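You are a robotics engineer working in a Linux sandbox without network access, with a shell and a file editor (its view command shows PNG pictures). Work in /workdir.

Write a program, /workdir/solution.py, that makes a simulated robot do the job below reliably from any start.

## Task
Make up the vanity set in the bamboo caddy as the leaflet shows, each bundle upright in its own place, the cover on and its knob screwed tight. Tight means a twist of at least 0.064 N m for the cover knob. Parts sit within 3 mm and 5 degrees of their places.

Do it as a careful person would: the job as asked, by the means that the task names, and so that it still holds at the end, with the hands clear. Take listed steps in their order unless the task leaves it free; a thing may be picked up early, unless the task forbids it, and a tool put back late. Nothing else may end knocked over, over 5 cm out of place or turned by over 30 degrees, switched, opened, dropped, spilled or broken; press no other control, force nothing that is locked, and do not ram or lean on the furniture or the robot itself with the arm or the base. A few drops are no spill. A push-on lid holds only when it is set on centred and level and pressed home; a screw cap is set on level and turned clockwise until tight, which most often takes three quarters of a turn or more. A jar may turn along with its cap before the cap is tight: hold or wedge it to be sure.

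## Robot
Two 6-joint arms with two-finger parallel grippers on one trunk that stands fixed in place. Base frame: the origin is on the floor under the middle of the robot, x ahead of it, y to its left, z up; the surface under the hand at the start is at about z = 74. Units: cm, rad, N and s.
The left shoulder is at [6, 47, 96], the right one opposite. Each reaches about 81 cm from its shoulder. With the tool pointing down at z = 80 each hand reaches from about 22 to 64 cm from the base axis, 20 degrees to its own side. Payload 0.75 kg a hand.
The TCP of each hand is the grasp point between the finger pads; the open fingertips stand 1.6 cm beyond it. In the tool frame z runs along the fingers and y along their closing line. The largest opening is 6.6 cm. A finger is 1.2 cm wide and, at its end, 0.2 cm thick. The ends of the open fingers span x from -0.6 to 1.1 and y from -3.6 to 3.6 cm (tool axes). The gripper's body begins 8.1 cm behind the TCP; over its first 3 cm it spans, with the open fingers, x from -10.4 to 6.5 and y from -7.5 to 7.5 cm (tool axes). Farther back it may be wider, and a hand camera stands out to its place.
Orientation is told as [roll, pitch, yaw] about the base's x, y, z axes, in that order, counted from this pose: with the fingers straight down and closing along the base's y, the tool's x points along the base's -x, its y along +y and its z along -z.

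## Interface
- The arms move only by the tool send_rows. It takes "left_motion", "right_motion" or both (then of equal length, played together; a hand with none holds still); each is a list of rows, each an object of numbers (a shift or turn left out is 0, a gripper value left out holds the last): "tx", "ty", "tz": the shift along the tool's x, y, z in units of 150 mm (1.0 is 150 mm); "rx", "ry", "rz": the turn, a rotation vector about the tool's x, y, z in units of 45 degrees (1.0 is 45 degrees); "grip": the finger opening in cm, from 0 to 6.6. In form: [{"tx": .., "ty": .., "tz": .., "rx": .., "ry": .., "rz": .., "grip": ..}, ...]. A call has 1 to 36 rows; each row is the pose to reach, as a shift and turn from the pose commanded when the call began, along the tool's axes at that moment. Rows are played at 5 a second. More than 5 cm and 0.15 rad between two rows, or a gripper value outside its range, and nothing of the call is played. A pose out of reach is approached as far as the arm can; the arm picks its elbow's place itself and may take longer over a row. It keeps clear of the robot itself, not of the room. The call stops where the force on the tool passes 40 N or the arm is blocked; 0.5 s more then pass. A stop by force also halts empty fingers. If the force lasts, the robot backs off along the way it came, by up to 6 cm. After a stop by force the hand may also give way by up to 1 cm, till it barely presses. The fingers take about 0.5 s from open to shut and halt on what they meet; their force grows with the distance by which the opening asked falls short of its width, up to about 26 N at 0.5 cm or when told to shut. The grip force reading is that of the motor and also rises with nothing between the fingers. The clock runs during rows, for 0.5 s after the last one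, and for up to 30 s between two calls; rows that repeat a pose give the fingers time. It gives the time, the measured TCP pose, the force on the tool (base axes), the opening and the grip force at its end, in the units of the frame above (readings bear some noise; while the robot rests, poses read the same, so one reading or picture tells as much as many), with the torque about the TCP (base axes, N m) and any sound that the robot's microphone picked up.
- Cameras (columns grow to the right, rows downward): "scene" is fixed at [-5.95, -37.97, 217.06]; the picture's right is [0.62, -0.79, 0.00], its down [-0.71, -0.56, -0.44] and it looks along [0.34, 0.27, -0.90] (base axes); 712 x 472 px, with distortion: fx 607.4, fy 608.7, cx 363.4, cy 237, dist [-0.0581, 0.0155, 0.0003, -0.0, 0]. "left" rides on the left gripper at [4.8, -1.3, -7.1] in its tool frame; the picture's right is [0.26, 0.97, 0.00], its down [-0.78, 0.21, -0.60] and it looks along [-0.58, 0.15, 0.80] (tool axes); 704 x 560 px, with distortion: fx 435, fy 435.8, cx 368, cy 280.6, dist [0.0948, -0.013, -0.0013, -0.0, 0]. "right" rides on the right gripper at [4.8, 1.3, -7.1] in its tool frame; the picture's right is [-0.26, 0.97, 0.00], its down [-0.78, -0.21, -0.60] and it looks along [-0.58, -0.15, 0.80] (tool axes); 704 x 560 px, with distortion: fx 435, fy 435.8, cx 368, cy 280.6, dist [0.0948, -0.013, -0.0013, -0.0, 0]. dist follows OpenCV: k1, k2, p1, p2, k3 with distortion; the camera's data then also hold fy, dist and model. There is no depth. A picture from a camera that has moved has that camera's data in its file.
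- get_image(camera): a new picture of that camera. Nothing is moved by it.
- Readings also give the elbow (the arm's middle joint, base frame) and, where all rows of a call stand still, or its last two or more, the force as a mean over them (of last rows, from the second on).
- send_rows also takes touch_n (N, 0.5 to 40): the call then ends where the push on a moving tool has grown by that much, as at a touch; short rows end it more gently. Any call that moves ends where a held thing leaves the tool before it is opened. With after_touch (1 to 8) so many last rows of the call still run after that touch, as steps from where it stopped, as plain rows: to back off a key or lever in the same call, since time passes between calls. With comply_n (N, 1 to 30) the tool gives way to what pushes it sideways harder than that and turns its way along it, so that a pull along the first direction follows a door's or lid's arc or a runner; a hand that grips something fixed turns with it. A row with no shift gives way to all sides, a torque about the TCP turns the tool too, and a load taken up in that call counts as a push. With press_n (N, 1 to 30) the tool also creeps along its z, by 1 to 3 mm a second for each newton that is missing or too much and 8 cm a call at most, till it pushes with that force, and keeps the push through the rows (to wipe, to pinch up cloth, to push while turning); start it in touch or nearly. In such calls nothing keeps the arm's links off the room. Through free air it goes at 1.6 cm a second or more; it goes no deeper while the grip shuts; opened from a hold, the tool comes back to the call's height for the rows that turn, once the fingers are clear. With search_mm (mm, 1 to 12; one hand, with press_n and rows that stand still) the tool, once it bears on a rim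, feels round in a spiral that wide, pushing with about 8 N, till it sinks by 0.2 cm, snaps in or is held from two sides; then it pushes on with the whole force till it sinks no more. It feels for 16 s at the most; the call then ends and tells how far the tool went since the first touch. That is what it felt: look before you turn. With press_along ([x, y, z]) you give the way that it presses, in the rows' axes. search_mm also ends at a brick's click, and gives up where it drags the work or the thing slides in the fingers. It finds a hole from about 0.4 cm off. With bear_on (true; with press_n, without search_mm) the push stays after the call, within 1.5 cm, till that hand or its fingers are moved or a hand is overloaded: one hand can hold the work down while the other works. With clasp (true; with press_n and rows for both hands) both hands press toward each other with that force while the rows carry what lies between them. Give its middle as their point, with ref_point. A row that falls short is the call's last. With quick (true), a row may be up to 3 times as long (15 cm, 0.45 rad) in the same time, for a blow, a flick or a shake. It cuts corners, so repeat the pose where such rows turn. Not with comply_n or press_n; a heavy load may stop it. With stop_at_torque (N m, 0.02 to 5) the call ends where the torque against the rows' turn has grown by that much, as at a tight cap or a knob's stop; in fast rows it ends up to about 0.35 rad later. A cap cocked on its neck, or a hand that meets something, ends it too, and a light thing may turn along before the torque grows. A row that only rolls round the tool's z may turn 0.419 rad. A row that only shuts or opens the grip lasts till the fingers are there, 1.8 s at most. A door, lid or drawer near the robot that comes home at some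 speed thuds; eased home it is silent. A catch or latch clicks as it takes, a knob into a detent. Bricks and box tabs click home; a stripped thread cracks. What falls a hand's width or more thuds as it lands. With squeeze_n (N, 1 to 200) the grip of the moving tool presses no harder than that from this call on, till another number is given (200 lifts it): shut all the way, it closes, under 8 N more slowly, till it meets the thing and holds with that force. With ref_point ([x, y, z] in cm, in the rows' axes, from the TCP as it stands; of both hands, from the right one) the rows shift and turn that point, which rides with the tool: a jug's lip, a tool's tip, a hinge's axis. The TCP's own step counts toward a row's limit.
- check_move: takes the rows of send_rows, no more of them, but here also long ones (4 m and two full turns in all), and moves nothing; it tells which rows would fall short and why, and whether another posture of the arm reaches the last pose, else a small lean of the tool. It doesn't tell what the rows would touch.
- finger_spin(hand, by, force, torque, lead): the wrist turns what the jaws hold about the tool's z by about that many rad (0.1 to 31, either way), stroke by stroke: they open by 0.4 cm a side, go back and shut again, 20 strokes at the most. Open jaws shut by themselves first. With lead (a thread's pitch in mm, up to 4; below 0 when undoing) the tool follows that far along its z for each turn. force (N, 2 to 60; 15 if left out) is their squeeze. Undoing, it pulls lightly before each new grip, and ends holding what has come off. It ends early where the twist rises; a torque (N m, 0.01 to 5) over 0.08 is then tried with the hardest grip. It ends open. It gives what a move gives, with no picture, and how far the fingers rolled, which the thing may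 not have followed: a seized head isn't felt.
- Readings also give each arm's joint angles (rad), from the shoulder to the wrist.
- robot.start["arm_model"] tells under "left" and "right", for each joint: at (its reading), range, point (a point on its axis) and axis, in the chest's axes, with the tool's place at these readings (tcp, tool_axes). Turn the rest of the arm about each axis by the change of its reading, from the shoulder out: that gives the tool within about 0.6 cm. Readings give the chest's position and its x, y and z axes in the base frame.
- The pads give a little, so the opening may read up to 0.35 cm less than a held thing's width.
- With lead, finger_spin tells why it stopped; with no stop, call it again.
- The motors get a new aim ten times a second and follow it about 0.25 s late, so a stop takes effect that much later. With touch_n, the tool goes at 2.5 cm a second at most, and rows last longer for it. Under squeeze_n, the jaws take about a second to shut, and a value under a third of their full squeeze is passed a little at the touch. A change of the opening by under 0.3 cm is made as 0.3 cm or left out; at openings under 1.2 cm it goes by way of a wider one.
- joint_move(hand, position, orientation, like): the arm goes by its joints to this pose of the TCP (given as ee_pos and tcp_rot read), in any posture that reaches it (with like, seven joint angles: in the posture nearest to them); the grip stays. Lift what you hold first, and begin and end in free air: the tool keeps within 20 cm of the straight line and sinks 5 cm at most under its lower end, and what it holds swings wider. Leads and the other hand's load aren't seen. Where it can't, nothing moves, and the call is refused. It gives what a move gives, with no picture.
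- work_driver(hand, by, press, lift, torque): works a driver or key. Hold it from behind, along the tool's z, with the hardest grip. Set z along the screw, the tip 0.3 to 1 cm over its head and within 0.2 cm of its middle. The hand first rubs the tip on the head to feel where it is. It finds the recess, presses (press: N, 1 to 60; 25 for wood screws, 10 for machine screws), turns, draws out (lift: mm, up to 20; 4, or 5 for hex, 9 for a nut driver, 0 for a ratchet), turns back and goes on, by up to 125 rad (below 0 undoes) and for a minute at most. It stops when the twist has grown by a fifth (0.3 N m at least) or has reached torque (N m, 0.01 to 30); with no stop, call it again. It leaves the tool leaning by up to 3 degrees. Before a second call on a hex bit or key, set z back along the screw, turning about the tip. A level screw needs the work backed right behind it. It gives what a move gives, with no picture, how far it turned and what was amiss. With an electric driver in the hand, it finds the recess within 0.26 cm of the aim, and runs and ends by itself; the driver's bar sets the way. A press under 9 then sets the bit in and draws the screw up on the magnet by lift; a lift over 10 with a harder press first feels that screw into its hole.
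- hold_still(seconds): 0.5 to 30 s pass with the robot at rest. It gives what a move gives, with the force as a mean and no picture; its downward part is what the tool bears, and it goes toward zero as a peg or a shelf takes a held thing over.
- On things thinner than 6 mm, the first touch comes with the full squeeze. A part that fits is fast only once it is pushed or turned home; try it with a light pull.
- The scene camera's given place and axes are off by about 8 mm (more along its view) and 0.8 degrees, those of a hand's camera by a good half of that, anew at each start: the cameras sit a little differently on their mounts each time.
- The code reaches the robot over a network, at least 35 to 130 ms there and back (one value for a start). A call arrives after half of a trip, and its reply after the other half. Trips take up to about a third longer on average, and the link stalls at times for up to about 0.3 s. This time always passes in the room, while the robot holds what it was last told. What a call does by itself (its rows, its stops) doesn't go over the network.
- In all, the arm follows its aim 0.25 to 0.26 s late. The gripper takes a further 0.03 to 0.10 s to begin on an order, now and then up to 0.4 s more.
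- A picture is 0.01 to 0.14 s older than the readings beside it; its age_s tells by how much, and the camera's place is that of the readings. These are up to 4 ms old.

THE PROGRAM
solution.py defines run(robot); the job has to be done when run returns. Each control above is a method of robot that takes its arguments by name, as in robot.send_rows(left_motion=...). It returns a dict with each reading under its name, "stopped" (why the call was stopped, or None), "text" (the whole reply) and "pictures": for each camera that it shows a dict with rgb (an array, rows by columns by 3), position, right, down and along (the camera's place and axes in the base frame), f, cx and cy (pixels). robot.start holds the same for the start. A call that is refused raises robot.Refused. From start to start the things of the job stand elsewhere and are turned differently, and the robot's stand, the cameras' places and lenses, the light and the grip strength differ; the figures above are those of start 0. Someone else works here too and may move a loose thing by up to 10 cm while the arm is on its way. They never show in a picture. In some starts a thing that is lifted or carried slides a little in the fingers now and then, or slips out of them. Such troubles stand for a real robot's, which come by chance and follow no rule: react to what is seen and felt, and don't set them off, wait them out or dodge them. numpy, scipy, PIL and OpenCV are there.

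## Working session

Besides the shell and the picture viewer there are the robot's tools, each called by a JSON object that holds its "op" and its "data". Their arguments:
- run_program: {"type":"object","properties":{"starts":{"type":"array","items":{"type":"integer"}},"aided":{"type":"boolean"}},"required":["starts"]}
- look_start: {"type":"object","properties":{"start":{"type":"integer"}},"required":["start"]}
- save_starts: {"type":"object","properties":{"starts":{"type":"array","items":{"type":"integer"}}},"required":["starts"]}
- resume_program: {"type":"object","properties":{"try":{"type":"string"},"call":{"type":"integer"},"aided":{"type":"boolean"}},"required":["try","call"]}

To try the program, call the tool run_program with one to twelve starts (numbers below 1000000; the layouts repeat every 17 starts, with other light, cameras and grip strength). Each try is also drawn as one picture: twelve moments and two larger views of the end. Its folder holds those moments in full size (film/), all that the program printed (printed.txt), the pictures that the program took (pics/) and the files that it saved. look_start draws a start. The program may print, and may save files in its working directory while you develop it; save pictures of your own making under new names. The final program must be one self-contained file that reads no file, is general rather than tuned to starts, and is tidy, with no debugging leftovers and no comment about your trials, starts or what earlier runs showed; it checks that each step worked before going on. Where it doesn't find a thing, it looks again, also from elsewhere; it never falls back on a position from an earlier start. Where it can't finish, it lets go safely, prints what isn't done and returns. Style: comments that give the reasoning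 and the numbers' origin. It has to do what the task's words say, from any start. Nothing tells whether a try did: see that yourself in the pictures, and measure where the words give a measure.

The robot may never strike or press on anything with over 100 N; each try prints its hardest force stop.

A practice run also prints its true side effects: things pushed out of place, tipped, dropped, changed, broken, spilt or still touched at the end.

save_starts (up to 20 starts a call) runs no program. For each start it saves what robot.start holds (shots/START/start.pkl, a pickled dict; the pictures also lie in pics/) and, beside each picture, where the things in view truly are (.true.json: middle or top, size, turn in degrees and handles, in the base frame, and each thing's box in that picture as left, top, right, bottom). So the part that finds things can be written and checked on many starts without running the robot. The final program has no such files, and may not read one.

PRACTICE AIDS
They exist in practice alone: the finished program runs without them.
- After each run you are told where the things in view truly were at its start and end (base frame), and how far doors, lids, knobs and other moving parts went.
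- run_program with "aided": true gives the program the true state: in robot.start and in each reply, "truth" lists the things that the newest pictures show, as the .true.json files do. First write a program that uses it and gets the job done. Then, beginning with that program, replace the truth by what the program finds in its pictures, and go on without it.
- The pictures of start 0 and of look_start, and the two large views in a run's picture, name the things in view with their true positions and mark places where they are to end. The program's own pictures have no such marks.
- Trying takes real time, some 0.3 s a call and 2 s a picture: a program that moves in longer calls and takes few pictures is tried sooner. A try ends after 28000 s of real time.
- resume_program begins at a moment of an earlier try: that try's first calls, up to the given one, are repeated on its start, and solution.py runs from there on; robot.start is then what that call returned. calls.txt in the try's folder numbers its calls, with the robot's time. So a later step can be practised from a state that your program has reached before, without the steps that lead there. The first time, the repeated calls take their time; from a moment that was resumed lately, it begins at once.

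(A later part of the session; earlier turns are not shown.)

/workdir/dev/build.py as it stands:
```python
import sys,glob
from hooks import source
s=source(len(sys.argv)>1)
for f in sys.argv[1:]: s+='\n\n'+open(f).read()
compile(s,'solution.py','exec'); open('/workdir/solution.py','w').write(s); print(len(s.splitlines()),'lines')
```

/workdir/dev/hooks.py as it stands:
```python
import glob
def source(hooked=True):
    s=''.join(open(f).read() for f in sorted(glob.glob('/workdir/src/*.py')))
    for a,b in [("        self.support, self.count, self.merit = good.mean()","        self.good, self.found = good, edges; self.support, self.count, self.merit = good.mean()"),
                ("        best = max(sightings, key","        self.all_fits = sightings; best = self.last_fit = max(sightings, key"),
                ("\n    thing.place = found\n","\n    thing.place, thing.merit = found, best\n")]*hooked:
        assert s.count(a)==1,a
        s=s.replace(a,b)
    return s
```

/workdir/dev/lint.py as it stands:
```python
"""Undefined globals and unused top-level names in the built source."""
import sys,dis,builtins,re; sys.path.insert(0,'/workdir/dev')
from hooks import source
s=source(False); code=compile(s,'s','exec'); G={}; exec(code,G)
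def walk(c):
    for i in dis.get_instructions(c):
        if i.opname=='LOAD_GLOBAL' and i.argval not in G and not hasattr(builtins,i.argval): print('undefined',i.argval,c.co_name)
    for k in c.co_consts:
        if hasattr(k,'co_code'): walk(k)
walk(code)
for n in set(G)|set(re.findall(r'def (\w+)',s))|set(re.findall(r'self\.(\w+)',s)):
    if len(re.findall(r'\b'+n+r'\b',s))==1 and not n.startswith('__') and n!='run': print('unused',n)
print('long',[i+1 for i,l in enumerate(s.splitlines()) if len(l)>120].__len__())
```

```bash
cd /workdir; cat src/85_shove.py src/90_job.py
```

```text
# ---------------------------------------------------------------------------
# A part that has fallen where no grasp serves is pushed to where one does.
# ---------------------------------------------------------------------------

RAKE = 1.6   # cm between the fingertips; two of them keep a part from swerving
SKIM = 0.6   # cm from the fingertips to the ground


def slides_of(cell, thing):
    """The pushes that a part has room for: how unsure each is, the point under its touch, its way, the last pose."""
    start, ground, skin = thing.place, level_at(thing.place[:3, 3]), thing.skin()
    blocks, along = cell.blocks(thing, mat=bool(ground < 0)), start[:3, thing.half.argmax()]

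    def room(place):
        return blocks.distance(carry(place, skin) * (1, 1, 0) + (0, 0, ground + 0.85)).min()

    for heading, offset in product(np.arange(12) * np.pi / 6, (0, -0.7, 0.7)[:1 if thing.is_round else 3]):
        frame = hinge(Z, heading + np.arctan2(along[1], along[0]), (*start[:2, 3], ground))
        x, y, _ = carry(inverse(frame) @ start, skin).T
        touch = carry(frame, (x[np.abs(y - offset * y.max()) < 1.3].min(), offset * y.max(), 0))
        place, step = start, frame[:3, 0]
        for far in range(1, 10 if offset else 19):
            # Friction resists its turning as if it were a rod, whose radius of gyration squared is half² / 3.
            lever = (touch + (far - 1) * step - place[:3, 3]) * (1, 1, 0)
            spin = np.cross(lever, step)[2] / (thing.half.max() ** 2 / 3 + lever @ lever)
            place = hinge(Z, spin, touch + far * step) @ pose(-touch - (far - 1) * step) @ place
            if room(place) < min(room(start) - 0.2, 0.7) or level_at(place[:3, 3]) != ground:
                break
            if far % 3 == 0:
                yield 0.1 * far + abs(np.sin(2 * heading)), touch, far * step, place


def pusher(cell, thing, touch, way):
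    """The best hand for a push: its cost, the arm, and the tool's poses before, at both ends and after; or None."""
    tools = np.array([hinge(Z, heading + np.arctan2(way[1], way[0]), touch) @ hinge(Y, np.radians(lean))
                      for heading in np.arange(18) * np.pi / 9 for lean in (0, 20, -20, 38, -38, 52, -52, 62, -62)])
    tools = tools @ pose(axes=FINGERS_DOWN) @ pose(-TIP)
    tools[:, 2, 3] += touch[2] + SKIM - carry(tools, finger_points(RAKE))[..., 2].min(1)
    costs = np.array([(strain(arm, tools, 0) + strain(arm, shifted(tools, way), 0)) / 2
                      + 3 * np.abs(tools[:, :3, 1] @ unit(way)) for arm in cell.arms])

    def clear(start, end, *but):
        path = arm.straight(end, start)
        fingers, bulk = np.min(cell.room(arm, path, cell.blocks(*but), RAKE, alone=True), 1)
        smooth = within_range(path, 0.05).all() and np.abs(np.diff(path, axis=0)).max() < 0.5
        return smooth and fingers > SKIM - 0.1 and bulk > 1.3

    def exits(tool, *but):
        return [end for end in (raised(tool, HOVER), tool @ pose((0, 0, -HOVER))) if clear(tool, end, *but)]

    # The fingertips stand 1 cm out from their middle; leaning fingers meet a tall part sooner still.
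    for choice, lead in product(np.argsort(costs, None)[:min(np.isfinite(costs).sum(), 16)], (1, 2.5)):
        arm, tool = cell.arms[choice // len(tools)], shifted(tools[choice % len(tools)], -lead * unit(way))
        first, last = shifted(tool, -unit(way)), shifted(tool, way)
        if (before := exits(first)) and clear(first, last, thing) and (after := exits(last, thing)):
            return costs.flat[choice], arm, (before[0], first, last, after[0])
    return None


def prospect(cell, thing, place):
    """What a part would cost to move from a pose. Where it cannot be, near a shoulder and in the open is better."""
    start, thing.place = thing.place, place
    move, thing.place = plan(cell, thing), start
    far = min(length(arm.model.shoulder[:3, 3] - place[:3, 3]) for arm in cell.arms)
    room = cell.blocks(thing, mat=False).distance(carry(place, thing.skin()) * (1, 1, 0) + 3 * UP).mean()
    return move.cost if move else 100 + far - 6 * room


def best_push(cell, thing):
    """The push with the best prospect: the part's last pose, the arm and the tool's poses; or None."""
    options = []
    for doubt, touch, way, end in slides_of(cell, thing):
        if push := pusher(cell, thing, touch, way):
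            # How far the part turns is a rough guess, so the worse of two outcomes counts most.
            swerve = 0.08 + length(twist_between(thing.place, end)[3:]) / 2
            better, worse = sorted(prospect(cell, thing, hinge(Z, side * swerve, end[:3, 3]) @ pose(axes=end[:3, :3]))
                                   for side in SIDES)
            options.append((doubt + push[0] / 2 + worse + 0.03 * better, end, *push[1:]))
    return min(options, key=lambda option: option[0])[1:] if options else None


def shove(cell, thing, end, arm, tools):
    """Push a part over the ground. Where it truly ends is then sought."""
    before, first, last, after = tools
    sink = (SKIM + 0.35) * (thing.kind == "divider")  # lying flat it is so low that the fingertips bear on the ground
    cell.park(cell.other(arm))
    cell.travel(arm, arm.model.angles(before), RAKE)
    cell.look(arm)
    arm.line(first, 1.0)
    arm.line(raised(first, -sink), 0.3, free=False)
    thing.place = end
    thing.lose()
    arm.follow(arm.straight(raised(last, -sink), raised(first, -sink)), 0.5, free=False)
    for tool in (last, after):
        arm.line(shifted(tool, 0.8 * unit((first - last)[:3, 3])), 0.8, free=False)


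# ---------------------------------------------------------------------------
# The job.
# ---------------------------------------------------------------------------

ANY_SPOT = {"away": np.zeros(3), "clearance": 0}


def in_place(cell, thing):
    """Whether a part is done. The limits keep the measuring error within the 3 mm and 5 degrees allowed."""
    if thing.place is None or thing.holder:
        return False
    if thing is cell.knob:
        return cell.tight
    # Dividers and cover are held by their fit. The bundles stand free, and get less leeway while they can be reached.
    limit = 0.3 if thing.kind != "bundle" else 0.23 if cell.covered else 0.17
    off = thing.place[:3, 3] - thing.goal[:3, 3]
    return length(off[:2]) < limit and abs(off[2]) < 0.3 and abs(thing.place[2, 2]) > np.cos(0.06)


def found_twice(thing):
    """Whether a second search has confirmed a part's place. Till then, the lack of a grasp may be a misjudgement."""
    return thing.last is not None and length((thing.last - thing.place)[:3, 3]) < 1


def in_the_way(cell, thing, move):
    """The loose parts that make a part's move impossible or much dearer, or leave no room to push it."""
    def apart(other):
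        return length((other.place - thing.place)[:3, 3])

    near = sorted((other for other in cell.besides(thing)
                   if apart(other) < 20 and not (in_place(cell, other) or other.bearer)), key=apart)
    for others in [[other] for other in near] + [near] * (move is None):
        freed = plan(cell, thing, without=others)
        if freed and (move is None or freed.cost + 2 * STOP_COST < move.cost):
            yield from others
    if move is None and found_twice(thing):
        yield from (other for other in near if apart(other) < 13)


def next_move(cell, thing):
    """The part to move next (the one that is due, or one in its way), its move or None, and the detour asked."""
    if cell.covered and thing not in (cell.cover, cell.knob):
        return cell.cover, plan(cell, cell.cover, **ANY_SPOT), ANY_SPOT
    move, detour = plan(cell, thing), {"away": thing.place[:3, 3]}
    if move is None or move.cost > 5 * STOP_COST:
        for other in in_the_way(cell, thing, move):
            if aside := plan(cell, other, **detour):
                return other, aside, detour
    return thing, move, {}


def undone(cell):
    """The parts that are not in place, in the leaflet's order."""
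    return [thing for thing in cell.things if not in_place(cell, thing)]


def shift_part(cell, thing):
    """Take a part, or one that is in its way, and put it in its place or at a stop on the way there."""
    thing, move, detour = next_move(cell, thing)
    cell.inspected &= move is not None and thing in (cell.cover, cell.knob) and not cell.tight
    if move:
        take(cell, thing, move)
        put(cell, thing, detour)
    elif found_twice(thing) and not in_caddy(thing.place) and (push := best_push(cell, thing)):
        shove(cell, thing, *push)
    else:
        thing.lose()
        raise Trouble(f"no arm can take the {thing.name} as it lies")


def name_dividers(cell):
    """They are alike: one in a slot goes by that slot's name, and of two loose ones the nearer comes first."""
    left, right = cell.dividers

    def rank(place):
        if place is None:
            return 1000
        return 2000 if length((place - right.goal)[:3, 3]) < 1 else length((place - left.goal)[:3, 3])

    if rank(right.place) < rank(left.place):
        left.place, left.last, right.place, right.last = right.place, right.last, left.place, left.last


def advance(cell):
    """Do the next step, as it follows from what is known of the table."""
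    knob, cover = cell.knob, cell.cover
    if knob.bearer and cover.place is not None:
        knob.place = cover.place @ knob.held
    name_dividers(cell)
    due, lost = (undone(cell) + [knob])[0], [thing for thing in cell.things if thing.place is None]
    if not cell.surveyed:
        survey(cell)
    elif lost:
        seek(cell, lost[0])
    elif not knob.bearer and on_stud(knob, knob.place):
        screw_knob(cell)
    elif due in (cover, knob) and not cell.inspected:
        inspect(cell)  # a jolt can shift the bundles, even while the knob is screwed on
    elif due is knob and knob.bearer:
        screw_knob(cell)
    else:
        shift_part(cell, due)


def free_hand(cell, arm):
    """Set down what a hand still holds, on a free spot or else where it is, and draw the hand back."""
    thing = arm.load
    if thing:
        with suppress(Trouble):
            feel(thing)
            return put(cell, thing, ANY_SPOT)
    if arm.load:
        with suppress(Trouble):  # the touch ends it
            feel(thing)
            drop = carry(thing.now(), thing.skin())[:, 2].min() - TABLE_TOP
            arm.line(raised(arm.tool, -drop), 0.5, free=False, touch_n=6)
        thing.lose()
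    if arm.model and arm.tool[2, 3] < 14:
        with suppress(Trouble):
            arm.grip(min(arm.gap + 1.5, OPEN))
            arm.line(arm.tool @ pose((0, 0, -HOVER)), 1.0)


def recover(cell):
    cell.inspected = False
    for arm in cell.arms:
        free_hand(cell, arm)


def run(robot):
    cell, troubles = Cell(robot), []
    # The job takes 13 to 20 steps. It is given up when the same trouble keeps coming back.
    for _ in range(70):
        try:
            advance(cell)
        except Trouble as trouble:
            print(trouble)
            troubles.append(str(trouble))
            recover(cell)
        if (cell.inspected and not undone(cell)) or any(troubles.count(trouble) > 5 for trouble in troubles):
            break
    for arm in sorted(cell.arms, key=lambda arm: arm is not cell.lookout):
        with suppress(Trouble):
            cell.park(arm)
    names = ", ".join(thing.name for thing in undone(cell))
    print(f"Not done: {names}." if names else "The vanity set is made up.")
```

```bash
cd /workdir; export OMP_NUM_THREADS=1 OPENBLAS_NUM_THREADS=1; cp -r src dev/bak/v068; python3 dev/lint.py; cat src/70_plan.py; cat dev/drophook.py; cat dev/f2.sh
```

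```text
long 0


# ---------------------------------------------------------------------------
# Choosing an arm and a grasp that serve both where a part is and where it goes.
# ---------------------------------------------------------------------------

# tool is its pose in the part's frame, and pad the point of the tool that bears on the part.
Grasp = namedtuple("Grasp", "tool pad width opening cost")
Move = namedtuple("Move", "arm grasp start end final cost")
STOP_COST = 2.0  # of setting a part down on the way: as much as two grasps that lean by 45 degrees
HOVER = 7.5      # cm before a grasp, from where the camera sees the whole part


def grasps_of(thing):
    """Grasps by the part's upper end, its +z. The fingers close along its y; the hand may lean about that line."""
    top, leans = thing.half[2], [0, 10, 20, 30, 38, 45, 52, 60]
    # Each hold: the height on the part, the point of the tool, leans, width, opening, cost.
    # Shallow ones cost more, since a part may slide in the fingers.
    holds = {
        "divider": [(top - 1.8, PAD, leans, 4.3, 5.8, 0), (top - 1.2, PAD, leans, 4.3, 5.8, 0.4),
                    (top - 1.8, CORNER, [38, 45, 52, 60, 75, 90], 4.3, 5.6, 1.5),
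                    (top - 0.6, TIP, range(0, 91, 15), 4.3, 5.6, 4 * STOP_COST)],
        "bundle": [(top - 2.0, PAD, leans, 3.7, 5.6, 0), (top - 1.2, PAD, leans, 3.7, 5.6, 0.5),
                   (top - 1.0, TIP, [45, 52, 56, 60, 64], 3.7, 5.2, 2.0),
                   (0, PAD, [75, 90], 3.7, 5.6, 0.3), (0, TIP, [60, 75, 90], 3.7, 5.2, 1.0)],
        "cover": [(top - depth, PAD, leans, 5.8, OPEN, 0.5 * (3.8 - depth)) for depth in (3.8, 3.1, 2.6, 2.0, 1.2)],
        "knob": [(0.4, PAD, leans, 2.75, 4.6, 0), (0.4, TIP, range(0, 181, 15), 2.75, 4.6, 0.6)],
    }[thing.kind]
    frames = [np.eye(4)] * len(holds)
    if thing.kind == "divider":
        # On its long edge it can only be taken by its faces, and so be stood in a holder.
        frames.append(hinge(Z, np.pi / 2, (0, 0.8, 0)))
        holds.append((top - 1.4, PAD, [30, 45, 60], 0.4, 2.2, 3 * STOP_COST))
    if thing.kind == "cover":
        # Its walls fix the hand's heading. Its stud does not, so by that it is reached farther out.
        frames += list(hinge(Z, np.arange(12) * np.pi / 12))
        holds += [(top + 0.68, TIP, [20, 35, 50], STUD_WIDTH, 3.0, 1.8)] * 12
        # Fallen over, it is taken near an end, from whichever side is up, and stood on its other end.
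        frames += list(hinge(X, np.arange(4) * np.pi / 2, (4.5, 0, 0)))
        holds += [(top - depth, PAD, [30, 45, 60], 5.8, OPEN, 3 * STOP_COST) for depth in (2.5, 1.0, 2.5, 1.0)]
    grasps = [Grasp(frame @ hinge(Y, np.radians(lean), (0, 0, height)) @ pose(axes=FINGERS_DOWN)
                    @ hinge(Z, roll) @ pose(-pad), pad, *rest)
              for frame, (height, pad, leans, *rest) in zip(frames, holds) for lean in leans for roll in (0, np.pi)]
    itself, balls = Blocks([(pose((0, 0, 50)), thing.half, thing.is_round)]), hand_balls(3, 0)
    return [g for g in grasps if itself.distance(carry(raised(g.tool, 50), balls[:, :3]), balls[:, 3]).min() > 0.3]


def by_stud(grasp):
    return grasp.width == STUD_WIDTH


def spins_of(thing):
    """The turns about its own axis that leave a part as it is."""
    return hinge(Z, np.arange(0, 2 * np.pi, np.pi / 12 if thing.is_round else np.pi))


def relabels_of(thing):
    """All turns that leave a part as it is; bundles and dividers are alike at both ends."""
    spins = spins_of(thing)
    return np.vstack([spins, hinge(Y, np.pi) @ spins]) if thing.kind in ("bundle", "divider") else spins


def ramp(value, free, costly):
    """0 up to free, 1 at costly, and growing by the square."""
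    return np.maximum((value - free) / (costly - free), 0) ** 2


def cramp(q):
    """What speaks against postures: near its ends and its singular poses the arm aims badly."""
    return np.where(within_range(q), 0, np.inf) + (
        ramp(q[..., 2], 1.1, 0.72) + ramp(q[..., 4], 0.6, 0.33)
        + ramp(np.abs(q[..., 3]), 1.2, 2.0) + ramp(np.abs(q[..., 5]), 2.2, 2.9))


def strain(arm, tools, rise):
    """What speaks against tool poses and those rise cm above them; infinite out of reach."""
    lean, slant = np.arccos(np.clip(-tools[..., 2, 2], -1, 1)), np.abs(tools[..., 2, 1])
    cost, fair = np.full(lean.shape, np.inf), (lean < 1.15) & (slant < 0.55)
    tools = tools[fair]
    cost[fair] = (ramp(lean[fair], 0, 0.8) + ramp(slant[fair], 0, 0.3)
                  + ramp((tools @ arm.model.mount)[..., 2, 2], -0.5, 0.1)  # the camera should see the board
                  + sum(cramp(arm.model.angles(raised(tools, height))) for height in (0, rise)) / 2)
    return cost


def crowding(cell, arm, tool, grasp, blocks, rise):
    """What speaks against the hand's way in and out; infinite where it would touch."""
    ways = ((grasp.opening, [tool @ pose((0, 0, -back)) for back in (0, 1.5, 3, 5, HOVER)]),
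            (grasp.width, [raised(tool, height) for height in (0, rise / 2, rise)]))
    fingers = bulk = np.inf
    for gap, tools in ways:
        path = arm.model.angles(np.array(tools))
        if not within_range(path, 0.15).all():
            return np.inf
        fingers, bulk = np.minimum((fingers, bulk), np.min(cell.room(arm, path, blocks, gap, alone=True), 1))
    return np.inf if fingers < 0.15 or bulk < 0.7 else ramp(fingers, 0.9, 0.3) + ramp(bulk, 2.5, 1.0)


def rise_at(thing, place):
    """How far a part goes straight up or down there: it must clear what stands in the caddy, even after a slide."""
    if not in_caddy(place):
        return 3.0
    return {"divider": 5.5, "bundle": 9.0, "cover": 8.0, "knob": 2.5}[thing.kind]


def in_caddy(place):
    return abs(place[0, 3]) < 8 and abs(place[1, 3]) < 3


class Site:
    """A place of a part under its labels, with what each arm and grasp cost there.

    Crowding is slow to work out, so it is added only where a plan relies on it.
    """

    def __init__(self, cell, thing, places, grasps, blocks):
        self.cell, self.places, self.grasps, self.blocks = cell, places, grasps, blocks
        self.rise = rise_at(thing, places[0])
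        tools = places[:, None] @ np.array([grasp.tool for grasp in grasps])
        self.costs = np.stack([strain(arm, tools, self.rise) for arm in cell.arms], 1)
        self.exact = np.isinf(self.costs)

    def firm(self, arm, grasp):
        """Make the least cost of an arm and a grasp exact; gives the part's pose for it."""
        costs, exact = self.costs[:, arm, grasp], self.exact[:, arm, grasp]
        while not exact[label := costs.argmin()]:
            tool = self.places[label] @ self.grasps[grasp].tool
            costs[label] += crowding(self.cell, self.cell.arms[arm], tool, self.grasps[grasp], self.blocks, self.rise)
            exact[label] = True
        return self.places[label]


def free_spots(cell, thing):
    """Poses in which a part can be set down on the way: on the mat, or a divider in a holder."""
    others = [t.place[:3, 3] for t in cell.things if t is not thing and t.place is not None]
    blocks, rests, spots = cell.blocks(thing, mat=False), rests_of(thing)[:2], []
    if thing.kind == "divider":
        spots = [home for home in HOLDER_PLACES if all(length(home[:3, 3] - other) > 2 for other in others)]
        # Only a fallen one is laid flat, a little over the mat to leave room for the fingertips.
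        rests = [raised(rests[0], 0.3)] if abs(thing.now()[2, 2]) < 0.8 else []
    elif thing is cell.cover and thing.now()[2, 2] > 0.5:
        rests = rests[:1]
    for rest in rests:
        yaws = {"cover": (12, 6), "knob": (12, 1)}.get(thing.kind, (6, 1))[int(rest[2, 2] > 0.5)]  # that differ
        for row in product(range(-24, 25, 6), (-10, -7.5, -3, 2, 7.5, 11), np.arange(yaws) * np.pi / 6):
            place = level_poses(np.array(row), 0) @ rest
            rim = carry(place, thing.skin()) * (1, 1, 0) + (0, 0, 0.8)
            if (np.abs(rim[:, :2] - BOARD_MIDDLE) < BOARD_HALF - 1).all() and blocks.distance(rim).min() > 1.6:
                spots.append(place)
    return spots


def stud_risk(cell, thing, move):
    """What speaks against carrying the cover by its stud: a small slide ends that hold, so keep it short and low."""
    start, end = (raised(place, height) @ move.grasp.tool
                  for place, height in ((move.start, 0 if thing.holder else 3), (move.end, 3)))
    path = cell.first_clear(move.arm, glides(move.arm, start, end), 0.7, thing, inverse(move.grasp.tool),
                            gap=STUD_WIDTH, alone=True)
    return 4 * STOP_COST if path is None else 0.05 * strides(path).sum()


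def cheapest(first, stops, tolls, goal, grasp_costs, count):
    """The cheapest chain of so many stops: its cost, and [(arm, grasp, where to)] with -1 for the goal."""
    carrying, trail = first + grasp_costs, []
    for _ in range(count):
        arriving = (carrying + stops).reshape(len(stops), -1)
        leaving = (arriving.min(1) + tolls)[:, None, None] + stops
        trail.append((arriving.argmin(1), leaving.argmin(0).ravel()))
        carrying = leaving.min(0) + grasp_costs
    total = carrying + goal
    legs = [(total.argmin(), -1)]
    for arrivals, origins in reversed(trail):
        stop = origins[legs[0][0]]
        legs.insert(0, (arrivals[stop], stop))
    return total.min(), [(*divmod(choice, len(grasp_costs)), stop) for choice, stop in legs]


def plan(cell, thing, without=(), away=None, clearance=18):
    """The first move of the cheapest way to a part's goal, from where it lies or as it is held; or None.

    without lists other parts to leave out of account. With away, the way leads
    over a spot that is clearance cm from that point.
    """
    grasps, blocks, labels = thing.grasps, cell.blocks(thing, *without), relabels_of(thing)
    if thing.holder:
        grasps = [thing.grasp._replace(tool=inverse(thing.held))] + grasps
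    grasp_costs = np.array([grasp.cost for grasp in grasps])
    goal = Site(cell, thing, thing.goal @ spins_of(thing), grasps, blocks)
    # Held by something thin or, the cover, by its end, a part cannot be pressed home.
    goal.costs[..., [g.width < 1 or abs(carry(g.tool, g.pad)[0]) > 3 for g in grasps]] = np.inf
    start = Site(cell, thing, thing.now() @ labels, grasps, blocks)
    if thing.holder:
        start.costs[:], start.exact[:] = np.inf, True
        start.costs[0, cell.arms.index(thing.holder), 0] = 0
    best, stops, least, tolls, fined = None, [], None, None, set()
    for count in range(away is not None, 3):
        if best and best.cost < count * STOP_COST + 0.5:
            break
        if count and not stops:
            stops = [Site(cell, thing, spot @ labels, grasps, blocks) for spot in free_spots(cell, thing)
                     if away is None or length(spot[:3, 3] - away) >= clearance]
            if not stops:
                break
            least = np.array([stop.costs.min(0) for stop in stops])
            # Short ways are better, and a lying part may roll.
            tolls = np.array([STOP_COST + 0.01 * length(stop.places[0, :3, 3] - thing.now()[:3, 3])
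                              + 0.5 * (stop.places[0, 2, 2] < 0.5) for stop in stops])
        while True:
            cost, legs = cheapest(start.costs.min(0), least, tolls, goal.costs.min(0), grasp_costs, count)
            if cost >= (best.cost if best else np.inf):
                break
            sites = [start] + [stops[stop] for *_, stop in legs[:-1]] + [goal]
            before = sum(site.exact.sum() for site in sites)
            ends = [[site.firm(arm, grasp) for site in sites[i:i + 2]] for i, (arm, grasp, _) in enumerate(legs)]
            arm, grasp, _ = legs[0]
            move = Move(cell.arms[arm], grasps[grasp], *ends[0], count == 0, cost)
            if sum(site.exact.sum() for site in sites) == before:
                if legs[0] in fined or not by_stud(move.grasp):
                    best = move
                    break
                fined.add(legs[0])
                sites[1].costs[:, arm, grasp] += stud_risk(cell, thing, move)
            for *_, stop in legs[:-1]:
                least[stop] = stops[stop].costs.min(0)
    return best
VICTIM='divider'; K=[0]; br0=bring; ad0=advance
def bring(c,t,end):
    if t.kind==VICTIM and not K[0]:
        K[0]=1; a=t.holder; path=c.route(a,a.model.angles(raised(end,rise_at(t,end))@inverse(t.held)))
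        f=np.random.default_rng(int(abs(c.base[0,3])*1e6)).uniform(.3,.75)
        a.follow(path[:int(f*len(path))],2.8); a.grip(OPEN); raise Trouble('test drop')
    br0(c,t,end)
def advance(c):
    if K[0] and any(t.kind==VICTIM and in_place(c,t) for t in c.things) and all(t.place is not None and (t.kind!='divider' or abs(t.place[2,2])>.99) for t in c.things): print('RECOVERED'); raise KeyboardInterrupt
    ad0(c)
#!/bin/bash
# f2.sh MODE from to : two fake runs side by side
export OMP_NUM_THREADS=1 OPENBLAS_NUM_THREADS=1; cd /workdir
python3 dev/fake.py $1 $(seq $2 2 $3) > /tmp/a.txt 2>&1 & python3 dev/fake.py $1 $(seq $(($2+1)) 2 $3) > /tmp/b.txt 2>&1; wait; cat /tmp/a.txt /tmp/b.txt
```

```bash
cd /workdir; cat src/80_skills.py
```

```text
# ---------------------------------------------------------------------------
# Taking a part, carrying it and setting it down.
# ---------------------------------------------------------------------------

SQUEEZE = {"divider": 22, "bundle": 10, "cover": 20, "knob": 10}  # N


def held_spread(thing, slack):
    """The doubt about a held part: it can slide over the pads and swing about the line between them."""
    axes = adjoint(inverse(thing.held) @ pose(thing.grasp.pad))
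    return axes @ spread_of(0.2 * slack, 0.06, 0.2 * slack, 0.03, 0.08 * slack, 0.03) @ axes.T


def holds(arm, grasp):
    """Whether the fingers stand as far apart as the part is wide; their pads give by up to 0.35 cm."""
    return max(grasp.width - 0.5, grasp.width / 4) < arm.gap < grasp.width + 0.4


def feel(thing):
    if not holds(thing.holder, thing.grasp):
        raise Trouble(f"the {thing.name} has slipped out")


def watch(cell, thing, slack=0.4):
    """See how the held part sits in the hand. Unless the views agree, it may have slid: look again, and wider."""
    best, needed = None, 0.22 if by_stud(thing.grasp) else 0.32  # a hidden stud leaves only the faint edges
    for slack in (slack, 2.5, 4):
        feel(thing)
        held, sighting = thing.held, cell.fit(thing, cell.looks(thing.holder), held_spread(thing, slack), needed)
        # By chance alone a wide search meets up to 0.1 more of the edges.
        if sighting and (not best or sighting.share > best.share + 0.12):
            best = sighting
        else:
            thing.held = held
        if best and best.agreed:
            return
    if not best:
        raise Trouble(f"the {thing.name} is not seen in the hand")


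def reach_for(cell, thing, arm, grasp):
    """Bring the open fingers around a part, making sure twice on the way that it is still there."""
    def hand(back):
        return thing.place @ grasp.tool @ pose((0, 0, -back))

    cell.park(cell.other(arm))
    cell.travel(arm, arm.model.angles(hand(HOVER)), grasp.opening)
    slotted = thing.kind == "divider" and thing.place[2, 2] > 0.99
    needed = 0.32 if thing is cell.cover else 0.2  # half of an outline can be lost against the dark beyond the table
    # The last aim is taken with the fingertips just short of the part.
    pad, way = carry(grasp.tool, grasp.pad), grasp.tool[:3, 2]
    short = max(3.3, 1.3 + np.min((thing.half + pad * np.sign(way)) / (np.abs(way) + 1e-9)))
    for back, slide in ((short + 1.2, 0.25), (short, 0.12)):
        if not cell.fit(thing, [cell.look(arm)], resting_spread(thing.place, 0.02 if slotted else slide), needed):
            thing.lose()
            raise Trouble(f"the {thing.name} is not where it was")
        arm.line(hand(back), 1.2)
    arm.aim(hand(short), grasp.pad, (grasp.opening - grasp.width) / 5)
    arm.line(hand(0), 0.9)
    if not arm.aim(hand(0), grasp.pad, 0.15) and length(carry(arm.tool, grasp.pad) - carry(hand(0), grasp.pad)) > 0.6:
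        thing.lose()
        raise Trouble(f"the fingers do not get around the {thing.name}")


def clasp(thing, arm, grasp):
    """Shut the fingers, which centre the part between them."""
    held = inverse(arm.tool) @ thing.place
    held[1, 3] -= carry(held @ grasp.tool, grasp.pad)[1]
    arm.grip(0, SQUEEZE[thing.kind])
    if not holds(arm, grasp):
        thing.lose()
        raise Trouble(f"the fingers missed the {thing.name}")
    thing.held, thing.grasp, thing.holder, arm.load = held, grasp, arm, thing


def release(thing, end):
    """Open the fingers; the part should come to rest as high and as level as its end."""
    arm = thing.holder
    thing.place, thing.holder, arm.load = pose((*thing.now()[:2, 3], end[2, 3]), end[:3, :3]), None, None
    arm.grip(thing.grasp.opening)


def seen_at_rest(cell, thing, arm):
    rise = 0.3 if thing.kind == "divider" else 0.08  # it alone can hang in its place
    return cell.fit(thing, cell.looks(arm), resting_spread(thing.place, 0.2, rise=rise, tilt=0.02))


def check_slide(cell, cover, start):
    """The smooth cover can slide by more than a journey leaves room for. Then it goes back, or is lifted higher."""
    arm = cover.holder
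    views, held, place = [cell.look(arm)], cover.held, cover.now()
    sighting = cell.fit(cover, views, held_spread(cover, 0.4) + resting_spread(place, 0, 0, 1.3, 0))
    slide = (place - cover.now())[2, 3]
    if not (sighting and sighting.agreed and slide > 0.6):
        cover.held = held
    elif slide < 1.3 or in_caddy(start):
        arm.line(raised(arm.tool, slide), 1.0)
    else:
        steer(cover, raised(start, -0.1), 0.4)
        release(cover, start)
        raise Trouble("the cover slides in the fingers")


def take(cell, thing, move):
    arm, grasp = move.arm, move.grasp
    thing.place = move.start
    reach_for(cell, thing, arm, grasp)
    if grasp.pad is CORNER:
        # A divider that lies flat is so low that the fingertips have to slide on the ground.
        arm.line(raised(arm.tool, -0.3), 0.2, free=False)
        arm.press(2)
    clasp(thing, arm, grasp)
    arm.line(raised(arm.tool, rise_at(thing, thing.place)), 1.0)
    feel(thing)
    if thing is cell.cover and not by_stud(grasp):
        check_slide(cell, thing, thing.place)


def bring(cell, thing, end):
    """Carry the held part to over its end, and see there how it sits in the hand."""
    arm = thing.holder
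    with suppress(Trouble):
        cell.park(cell.other(arm))
    cell.travel(arm, arm.model.angles(raised(end, rise_at(thing, end)) @ inverse(thing.held)))
    feel(thing)
    post_lookout(cell, thing, end)
    watch(cell, thing, 1)


def line_up(thing, place, within):
    """Bring the held part's foot over its place. Tells whether it came within so many cm."""
    return thing.holder.aim(place @ inverse(thing.held), carry(thing.held, (0, 0, -thing.half[2])), within)


def steer(thing, place, step):
    thing.holder.line(place @ inverse(thing.held), step, free=False)


def lower(cell, thing, place, step, slack=0.35):
    """Lower the held part to a pose, and see that it got there."""
    steer(thing, place, step)
    watch(cell, thing)
    if thing.now()[2, 3] > place[2, 3] + slack:
        raise Jam(f"the {thing.name} does not go down")


def set_down(cell, thing, end):
    if thing.kind == "divider":
        line_up(thing, raised(end, 1.6), 0.08)
        lower(cell, thing, raised(end, 0.6), 0.4)
    else:
        line_up(thing, raised(end, 0.7), 0.5)
    lower(cell, thing, raised(end, -0.1), 0.4, 0.7)
    release(thing, end)


def feed(thing, place, slack=0.2, force=3, sways=((0, 0), (0.2, 0.2), (0.35, 0.35))):
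    """Lower the held part a little into a close fit. Where it catches, press and sway it in figures of eight.

    A leaning hand that is only told to go deeper pushes along its own axis, which wedges the part.
    """
    steer(thing, place, 0.4)
    for sway in (*sways, None):
        x, y, z = place[:3, 3] - thing.now()[:3, 3]
        if -z < slack:
            return
        if sway is None:
            raise Jam(f"the {thing.name} catches")
        angles = np.linspace(0, 2 * np.pi, 13 if any(sway) else 2)
        thing.holder.press(force, [(x + sway[0] * np.sin(a), y + sway[1] * np.sin(2 * a), 0) for a in angles])


def insert_divider(cell, thing, goal):
    """The slots leave 0.5 mm a side, so one corner goes into its slot first and guides the other."""
    over, corner = CADDY_RIM - CADDY_FLOOR, np.array([goal[0, 3], -2.15, CADDY_RIM])

    def leaning(angle, y, z):
        return hinge(X, angle, corner + (0, y, z)) @ pose(-corner) @ raised(goal, over)

    def check(place, slack):
        """Where it catches, it may slide in the fingers unfelt. In both slots it can lean by 4 degrees at most."""
        watch(cell, thing)
        if abs(thing.now()[0, 2]) > np.radians(7):
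            raise Trouble(f"the {thing.name} has missed its slots")
        if thing.now()[2, 3] > place[2, 3] + slack:
            raise Jam(f"the {thing.name} sticks")

    line_up(thing, leaning(0.2, 0.15, 0.6), 0.15)
    watch(cell, thing)
    line_up(thing, leaning(0.2, 0.15, 0.3), 0.08)
    feed(thing, leaning(0.2, 0.05, -0.3))
    # At this lean the high corner meets the rim when the low one is 0.85 cm deep.
    feed(thing, leaning(0.2, -0.1, -0.8), sways=((0, 0), (0.2, 0.2)))
    # It passes the far wall only while the divider bears on the near one, which a sway would undo.
    steer(thing, leaning(0.12, -0.3, -0.6), 0.8)
    feed(thing, leaning(0.08, -0.25, -0.95), 0.3, sways=[(0, 0)])
    feed(thing, leaning(0.02, -0.1, -1.5), 0.4, sways=[(0, 0)])
    check(leaning(0, 0, -1.5), 0.7)
    # The fingertips have to stay over the rim. If it is held too low for that, it glides the rest of its way.
    tips = carry(goal @ inverse(thing.held), finger_points(thing.grasp.width))[:, 2].min()
    end = raised(goal, max(CADDY_RIM + 0.1 - tips, -0.15))
    feed(thing, raised(end, (thing.now() - end)[2, 3] / 2), 0.4)
    feed(thing, end, 0.25)
    check(end, 0.45)
    thing.holder.relax()
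    release(thing, goal)


def insert_bundle(cell, thing, goal):
    """Its third of the caddy leaves 4 mm a side: it is lined up over the dividers, the rim and the floor."""
    arm = thing.holder
    line_up(thing, raised(goal, 7.2), 0.15)
    lower(cell, thing, raised(goal, 4.2), 1.0, 0.7)
    line_up(thing, raised(goal, 4.0), 0.12)
    # It shifts by up to 3 mm as the hand opens, so it is set down until it stands well. A third of a shift recurs.
    aim = goal
    for tries_left in range(6, -1, -1):
        lower(cell, thing, raised(aim, 0.5), 0.8, 0.7)
        # Dragged over the floor it would swing in the grip, so the last aim is a hair above it.
        if not any(line_up(thing, raised(aim, 0.1), within) for within in (0.06, 0.1)):
            steer(thing, aim, 0.4)
        release(thing, goal)
        if not (tries_left and seen_at_rest(cell, thing, arm)):
            return
        miss = (thing.place - goal)[:3, 3] * (1, 1, 0)
        if length(miss) < 0.13:
            return
        aim = shifted(goal, np.clip((aim - goal)[:3, 3] - miss / 3, -0.18, 0.18))
        clasp(thing, arm, thing.grasp)


def seat_cover(cell, thing, goal):
    """The cover fits the caddy's lip closely. Pressed lightly and swayed, it finds its way down the lip's bevel."""
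    line_up(thing, raised(goal, 5.6), 0.15)
    lower(cell, thing, raised(goal, 1.7), 0.8, 0.7)
    line_up(thing, raised(goal, 1.4), 0.1)
    # The caddy tips easily across its length, so the cover sways less that way.
    for height in (0.3, -0.1):
        feed(thing, raised(goal, height), 0.3, 5, ((0, 0), (0.4, 0.15), (0.7, 0.3), (1.0, 0.4)))
    watch(cell, thing)
    if thing.now()[2, 3] > goal[2, 3] + 0.3:
        raise Jam("the cover stays on the caddy's lip")
    thing.holder.relax()
    release(thing, goal)


def start_knob(cell, thing, goal):
    """Set the knob on the stud, where its thread begins."""
    line_up(thing, raised(goal, THREAD + 0.8), 0.07)
    watch(cell, thing)
    line_up(thing, raised(goal, THREAD + 0.7), 0.07)
    steer(thing, raised(goal, THREAD - 0.3), 0.3)
    thing.holder.press(3)
    watch(cell, thing)
    down = thing.now()
    if not on_stud(thing, down):
        if not lifts_cover(cell, thing):
            raise Jam("the knob does not go on the stud")
        feed(thing, down, 0.3)
    thing.holder.relax()
    release(thing, raised(goal, THREAD))


def lifts_cover(cell, knob):
    """Try the held knob with a light pull: if its thread has caught, the cover comes up with it."""
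    arm, cover = knob.holder, cell.cover
    arm.line(raised(arm.tool, 1.5), 0.6)
    views, lift = cell.looks(arm), (knob.now() - raised(knob.goal, THREAD))[:3, 3]

    def merit(place):
        return sum(Fit(view.picture, view.camera, cover.shape, place, cell.scenery(cover) + view.hands,
                       resting_spread(place, 0.15, rise=0.2), cell.rng).merit for view in views)

    return merit(shifted(cover.place, lift)) > merit(cover.place)


def on_stud(knob, place):
    off = place[:3, 3] - knob.goal[:3, 3]
    return length(off[:2]) < 0.4 and abs(off[2] - THREAD / 2) < THREAD / 2 + 0.22 and place[2, 2] > 0.98


def put(cell, thing, detour):
    """Set the held part down on its way and see where it rests. After five jams it is left lifted clear."""
    skills = {"divider": insert_divider, "bundle": insert_bundle, "cover": seat_cover, "knob": start_knob}
    arm = thing.holder
    for tries_left in range(4, -1, -1):
        # It may sit in the hand otherwise than before, so where it goes is chosen anew.
        move = plan(cell, thing, **detour)
        if move is None:
            raise Trouble(f"the {thing.name} cannot be set down as it is held")
        bring(cell, thing, move.end)
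        try:
            (skills[thing.kind] if move.final else set_down)(cell, thing, move.end)
            break
        except Trouble as trouble:
            if not (thing.holder and holds(arm, thing.grasp)):
                raise
            lift = move.end[2, 3] + rise_at(thing, move.end) - thing.now()[2, 3]
            arm.line(raised(arm.tool, max(lift, 1)), 0.8)
            if not (tries_left and isinstance(trouble, Jam)):
                raise
            print(trouble)
            watch(cell, thing, 1)
    arm.line(arm.tool @ pose((0, 0, -HOVER)), 1.0)
    if not seen_at_rest(cell, thing, arm):
        thing.lose()


# ---------------------------------------------------------------------------
# Screwing the knob on. It lies too far out for the hand to stand upright over
# it, so the leaning hand swings around it, lets go and swings back.
# ---------------------------------------------------------------------------

TIGHT = 0.07  # N m; a tenth over what is asked, and the stop comes later than told


def best_stroke(cell):
    """The arm, the grasp and the two headings between which the hand swings best around the knob."""
    knob, options = cell.knob, []
    headings, blocks = np.radians(np.arange(-180, 360, 10)), cell.blocks(knob)
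    for arm, grasp in product(cell.arms, [g for g in knob.grasps if not g.cost and g.tool[2, 2] < -0.7]):
        path = arm.model.angles(hinge(Z, headings, knob.goal[:3, 3]) @ grasp.tool)
        good = (cramp(path) < 0.8) & (cell.room(arm, path, blocks, grasp.opening, alone=True)[1] > 1.5)
        first = 0
        for i in range(1, len(path)):
            if not (good[i - 1] and good[i]) or np.abs(path[i] - path[i - 1]).max() > 0.5:
                first = i
            elif i - first <= 15:
                lean = np.arccos(-grasp.tool[2, 2])
                merit = headings[i] - headings[first] - 2 * lean - cramp(path[first:i + 1]).mean()
                options.append((merit, arm, grasp, headings[first], headings[i]))
    if not options:
        raise Trouble("no arm can turn the knob")
    return max(options, key=lambda option: option[0])[1:]


def screw_knob(cell):
    """Run the knob down to its last half turn. If it is there already, turn it tight."""
    knob, cover = cell.knob, cell.cover
    arm, grasp, low, high = best_stroke(cell)

    def hand(heading):
        return hinge(Z, heading, knob.place[:3, 3]) @ grasp.tool

    def heading():
        return high - 1 + turn_of(arm.tool[:3, :3] @ hand(high - 1)[:3, :3].T)[2]

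    def swing_to(end, step, **options):
        arm.follow(arm.model.angles(hand(np.linspace(heading(), end, 30))), step, **options)

    def stroke(angle, squeeze, **options):
        """Swing back, grip, turn clockwise by an angle and let go. Tells whether the torque stopped it."""
        swing_to(high, 4.4)
        if not any(arm.aim(hand(high), within=within) for within in (0.15, 0.3)):
            raise Trouble("the fingers do not get around the knob")
        arm.grip(0, squeeze)
        if not holds(arm, grasp):
            knob.lose()
            raise Trouble("the fingers missed the knob")
        try:
            swing_to(high - angle, 4.0, free=False, **options)
        except Trouble as trouble:
            if "torque" not in str(trouble):
                raise
        stopped = bool(arm.reply["stopped"])
        knob.place[2, 3] = max(knob.goal[2, 3], knob.place[2, 3] - PITCH * (high - heading()) / (2 * np.pi))
        if not stopped:
            arm.relax()
        arm.grip(grasp.width + 0.85)
        return stopped

    knob.place = hinge(Z, high, knob.place[:3, 3])
    reach_for(cell, knob, arm, grasp)
    knob.place[:2, 3] = (knob.place[:2, 3] + knob.goal[:2, 3]) / 2
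    cell.inspected = firm = False
    # The pads carry 0.009 N m for each N of squeeze: at 7 N they slip before it is tight, at 18 N well after.
    if knob.bearer:
        # Two stops tell that it is tight. The joints' friction can feign one, so those that come early count half.
        turned = stops = 0
        while stops < 2 and turned < 5 * np.pi:
            stopped = stroke(high - low, 18, stop_at_torque=TIGHT)
            turned += high - heading()
            stops += stopped * (1 if turned > 2.3 else 0.5)
        firm = stops >= 2
        stroke(0.6, 16)  # after a stop the hand jerks back, so the last twist is one without a stop
    else:
        way = 2 * np.pi * (min(THREAD, knob.place[2, 3] - knob.goal[2, 3]) / PITCH - 0.5)
        for done in np.arange(0, way - 0.3, high - low):
            stroke(min(high - low, way - done), 7)
    arm.line(arm.tool @ pose((0, 0, -HOVER)), 1.0)
    if not cell.fit(knob, cell.looks(arm), resting_spread(knob.place, 0.08, rise=0.3)):
        knob.lose()
    if knob.place is None or knob.place[2, 3] > knob.goal[2, 3] + 0.2:
        raise Trouble("the knob has not gone down its thread")
    cell.tight, knob.bearer, knob.held = firm, cover, pose((knob.place[2, 3] - cover.goal[2, 3]) * UP)
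    cover.cap, cover.grasps = knob_shape(knob.held[2, 3]), [g for g in cover.grasps if not by_stud(g)]
```

```bash
cd /workdir; export OMP_NUM_THREADS=1 OPENBLAS_NUM_THREADS=1; python3 dev/build.py; timeout 500 dev/f2.sh 0 0 16 | cut -c1-150; python3 dev/build.py; grep -n "trace\|truth\|open(" solution.py | head
```

```text
2636 lines
0 r0,0,-0.2/30 | OK  [729s 14s]
2 l0,0,3.6/50 glide4.2 l0,0,-0.2/38 | OK  [780s 10s]
4 r0,0,3.6/35 glide3.0 r0,0,-0.2/30 | OK  [716s 8s]
6 l0,0,3.6/20 glide3.0 l0,0,-0.2/20 | OK  [756s 15s]
8 r0,0,-0.9/19 l0,0,-0.2/10 | OK  [803s 10s]
10 r0,0,-0.2/30 | OK  [738s 7s]
12 r0,0,3.6/50 glide4.2 r0,0,-0.2/30 | OK  [816s 11s]
14 l0,0,-0.9/10 l0,0,-0.2/0 | OK  [768s 17s]
16 r0,0,3.6/35 glide3.0 l0,0,-0.2/30 | OK  [752s 28s]
1 r0,0,3.6/50 glide4.2 l0,0,-0.2/30 | OK  [771s 9s]
3 l0,0,-0.2/38 | OK  [665s 5s]
5 l0,0,-0.2/30 | OK  [668s 5s]
7 r0,0,-0.2/38 | OK  [654s 5s]
9 r0,0,3.6/35 glide4.2 r0,0,-0.2/20 | OK  [812s 15s]
11 l0,0,-0.2/10 | OK  [666s 5s]
13 r0,0,-0.2/30 | OK  [670s 5s]
15 l0,0,-0.2/20 | OK  [670s 5s]
2636 lines
131:# Shapes: unions of convex solids, which a ray caster can trace.
151:    def __init__(self, points, material, traced=True):
162:        for i, others in enumerate(hull.neighbors if traced else ()):
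169:def box(xs, ys, zs, material, traced=True):
170:    return Solid([(x, y, z) for x in xs for y in ys for z in zs], material, traced)
205:def trace(things, eye, rays):
247:    """The colour that a traced ray should show: light comes from above."""
308:TABLE = Shape([box((-150, 150), (-150, 150), (-5, TABLE_TOP), "table", traced=False)])
309:LIMB = Shape([box((-4, 4), (-4, 4), (-4, 34), "robot", traced=False)])
343:    # Each edge is traced once: the top's outline, and the corners of the long walls.
```

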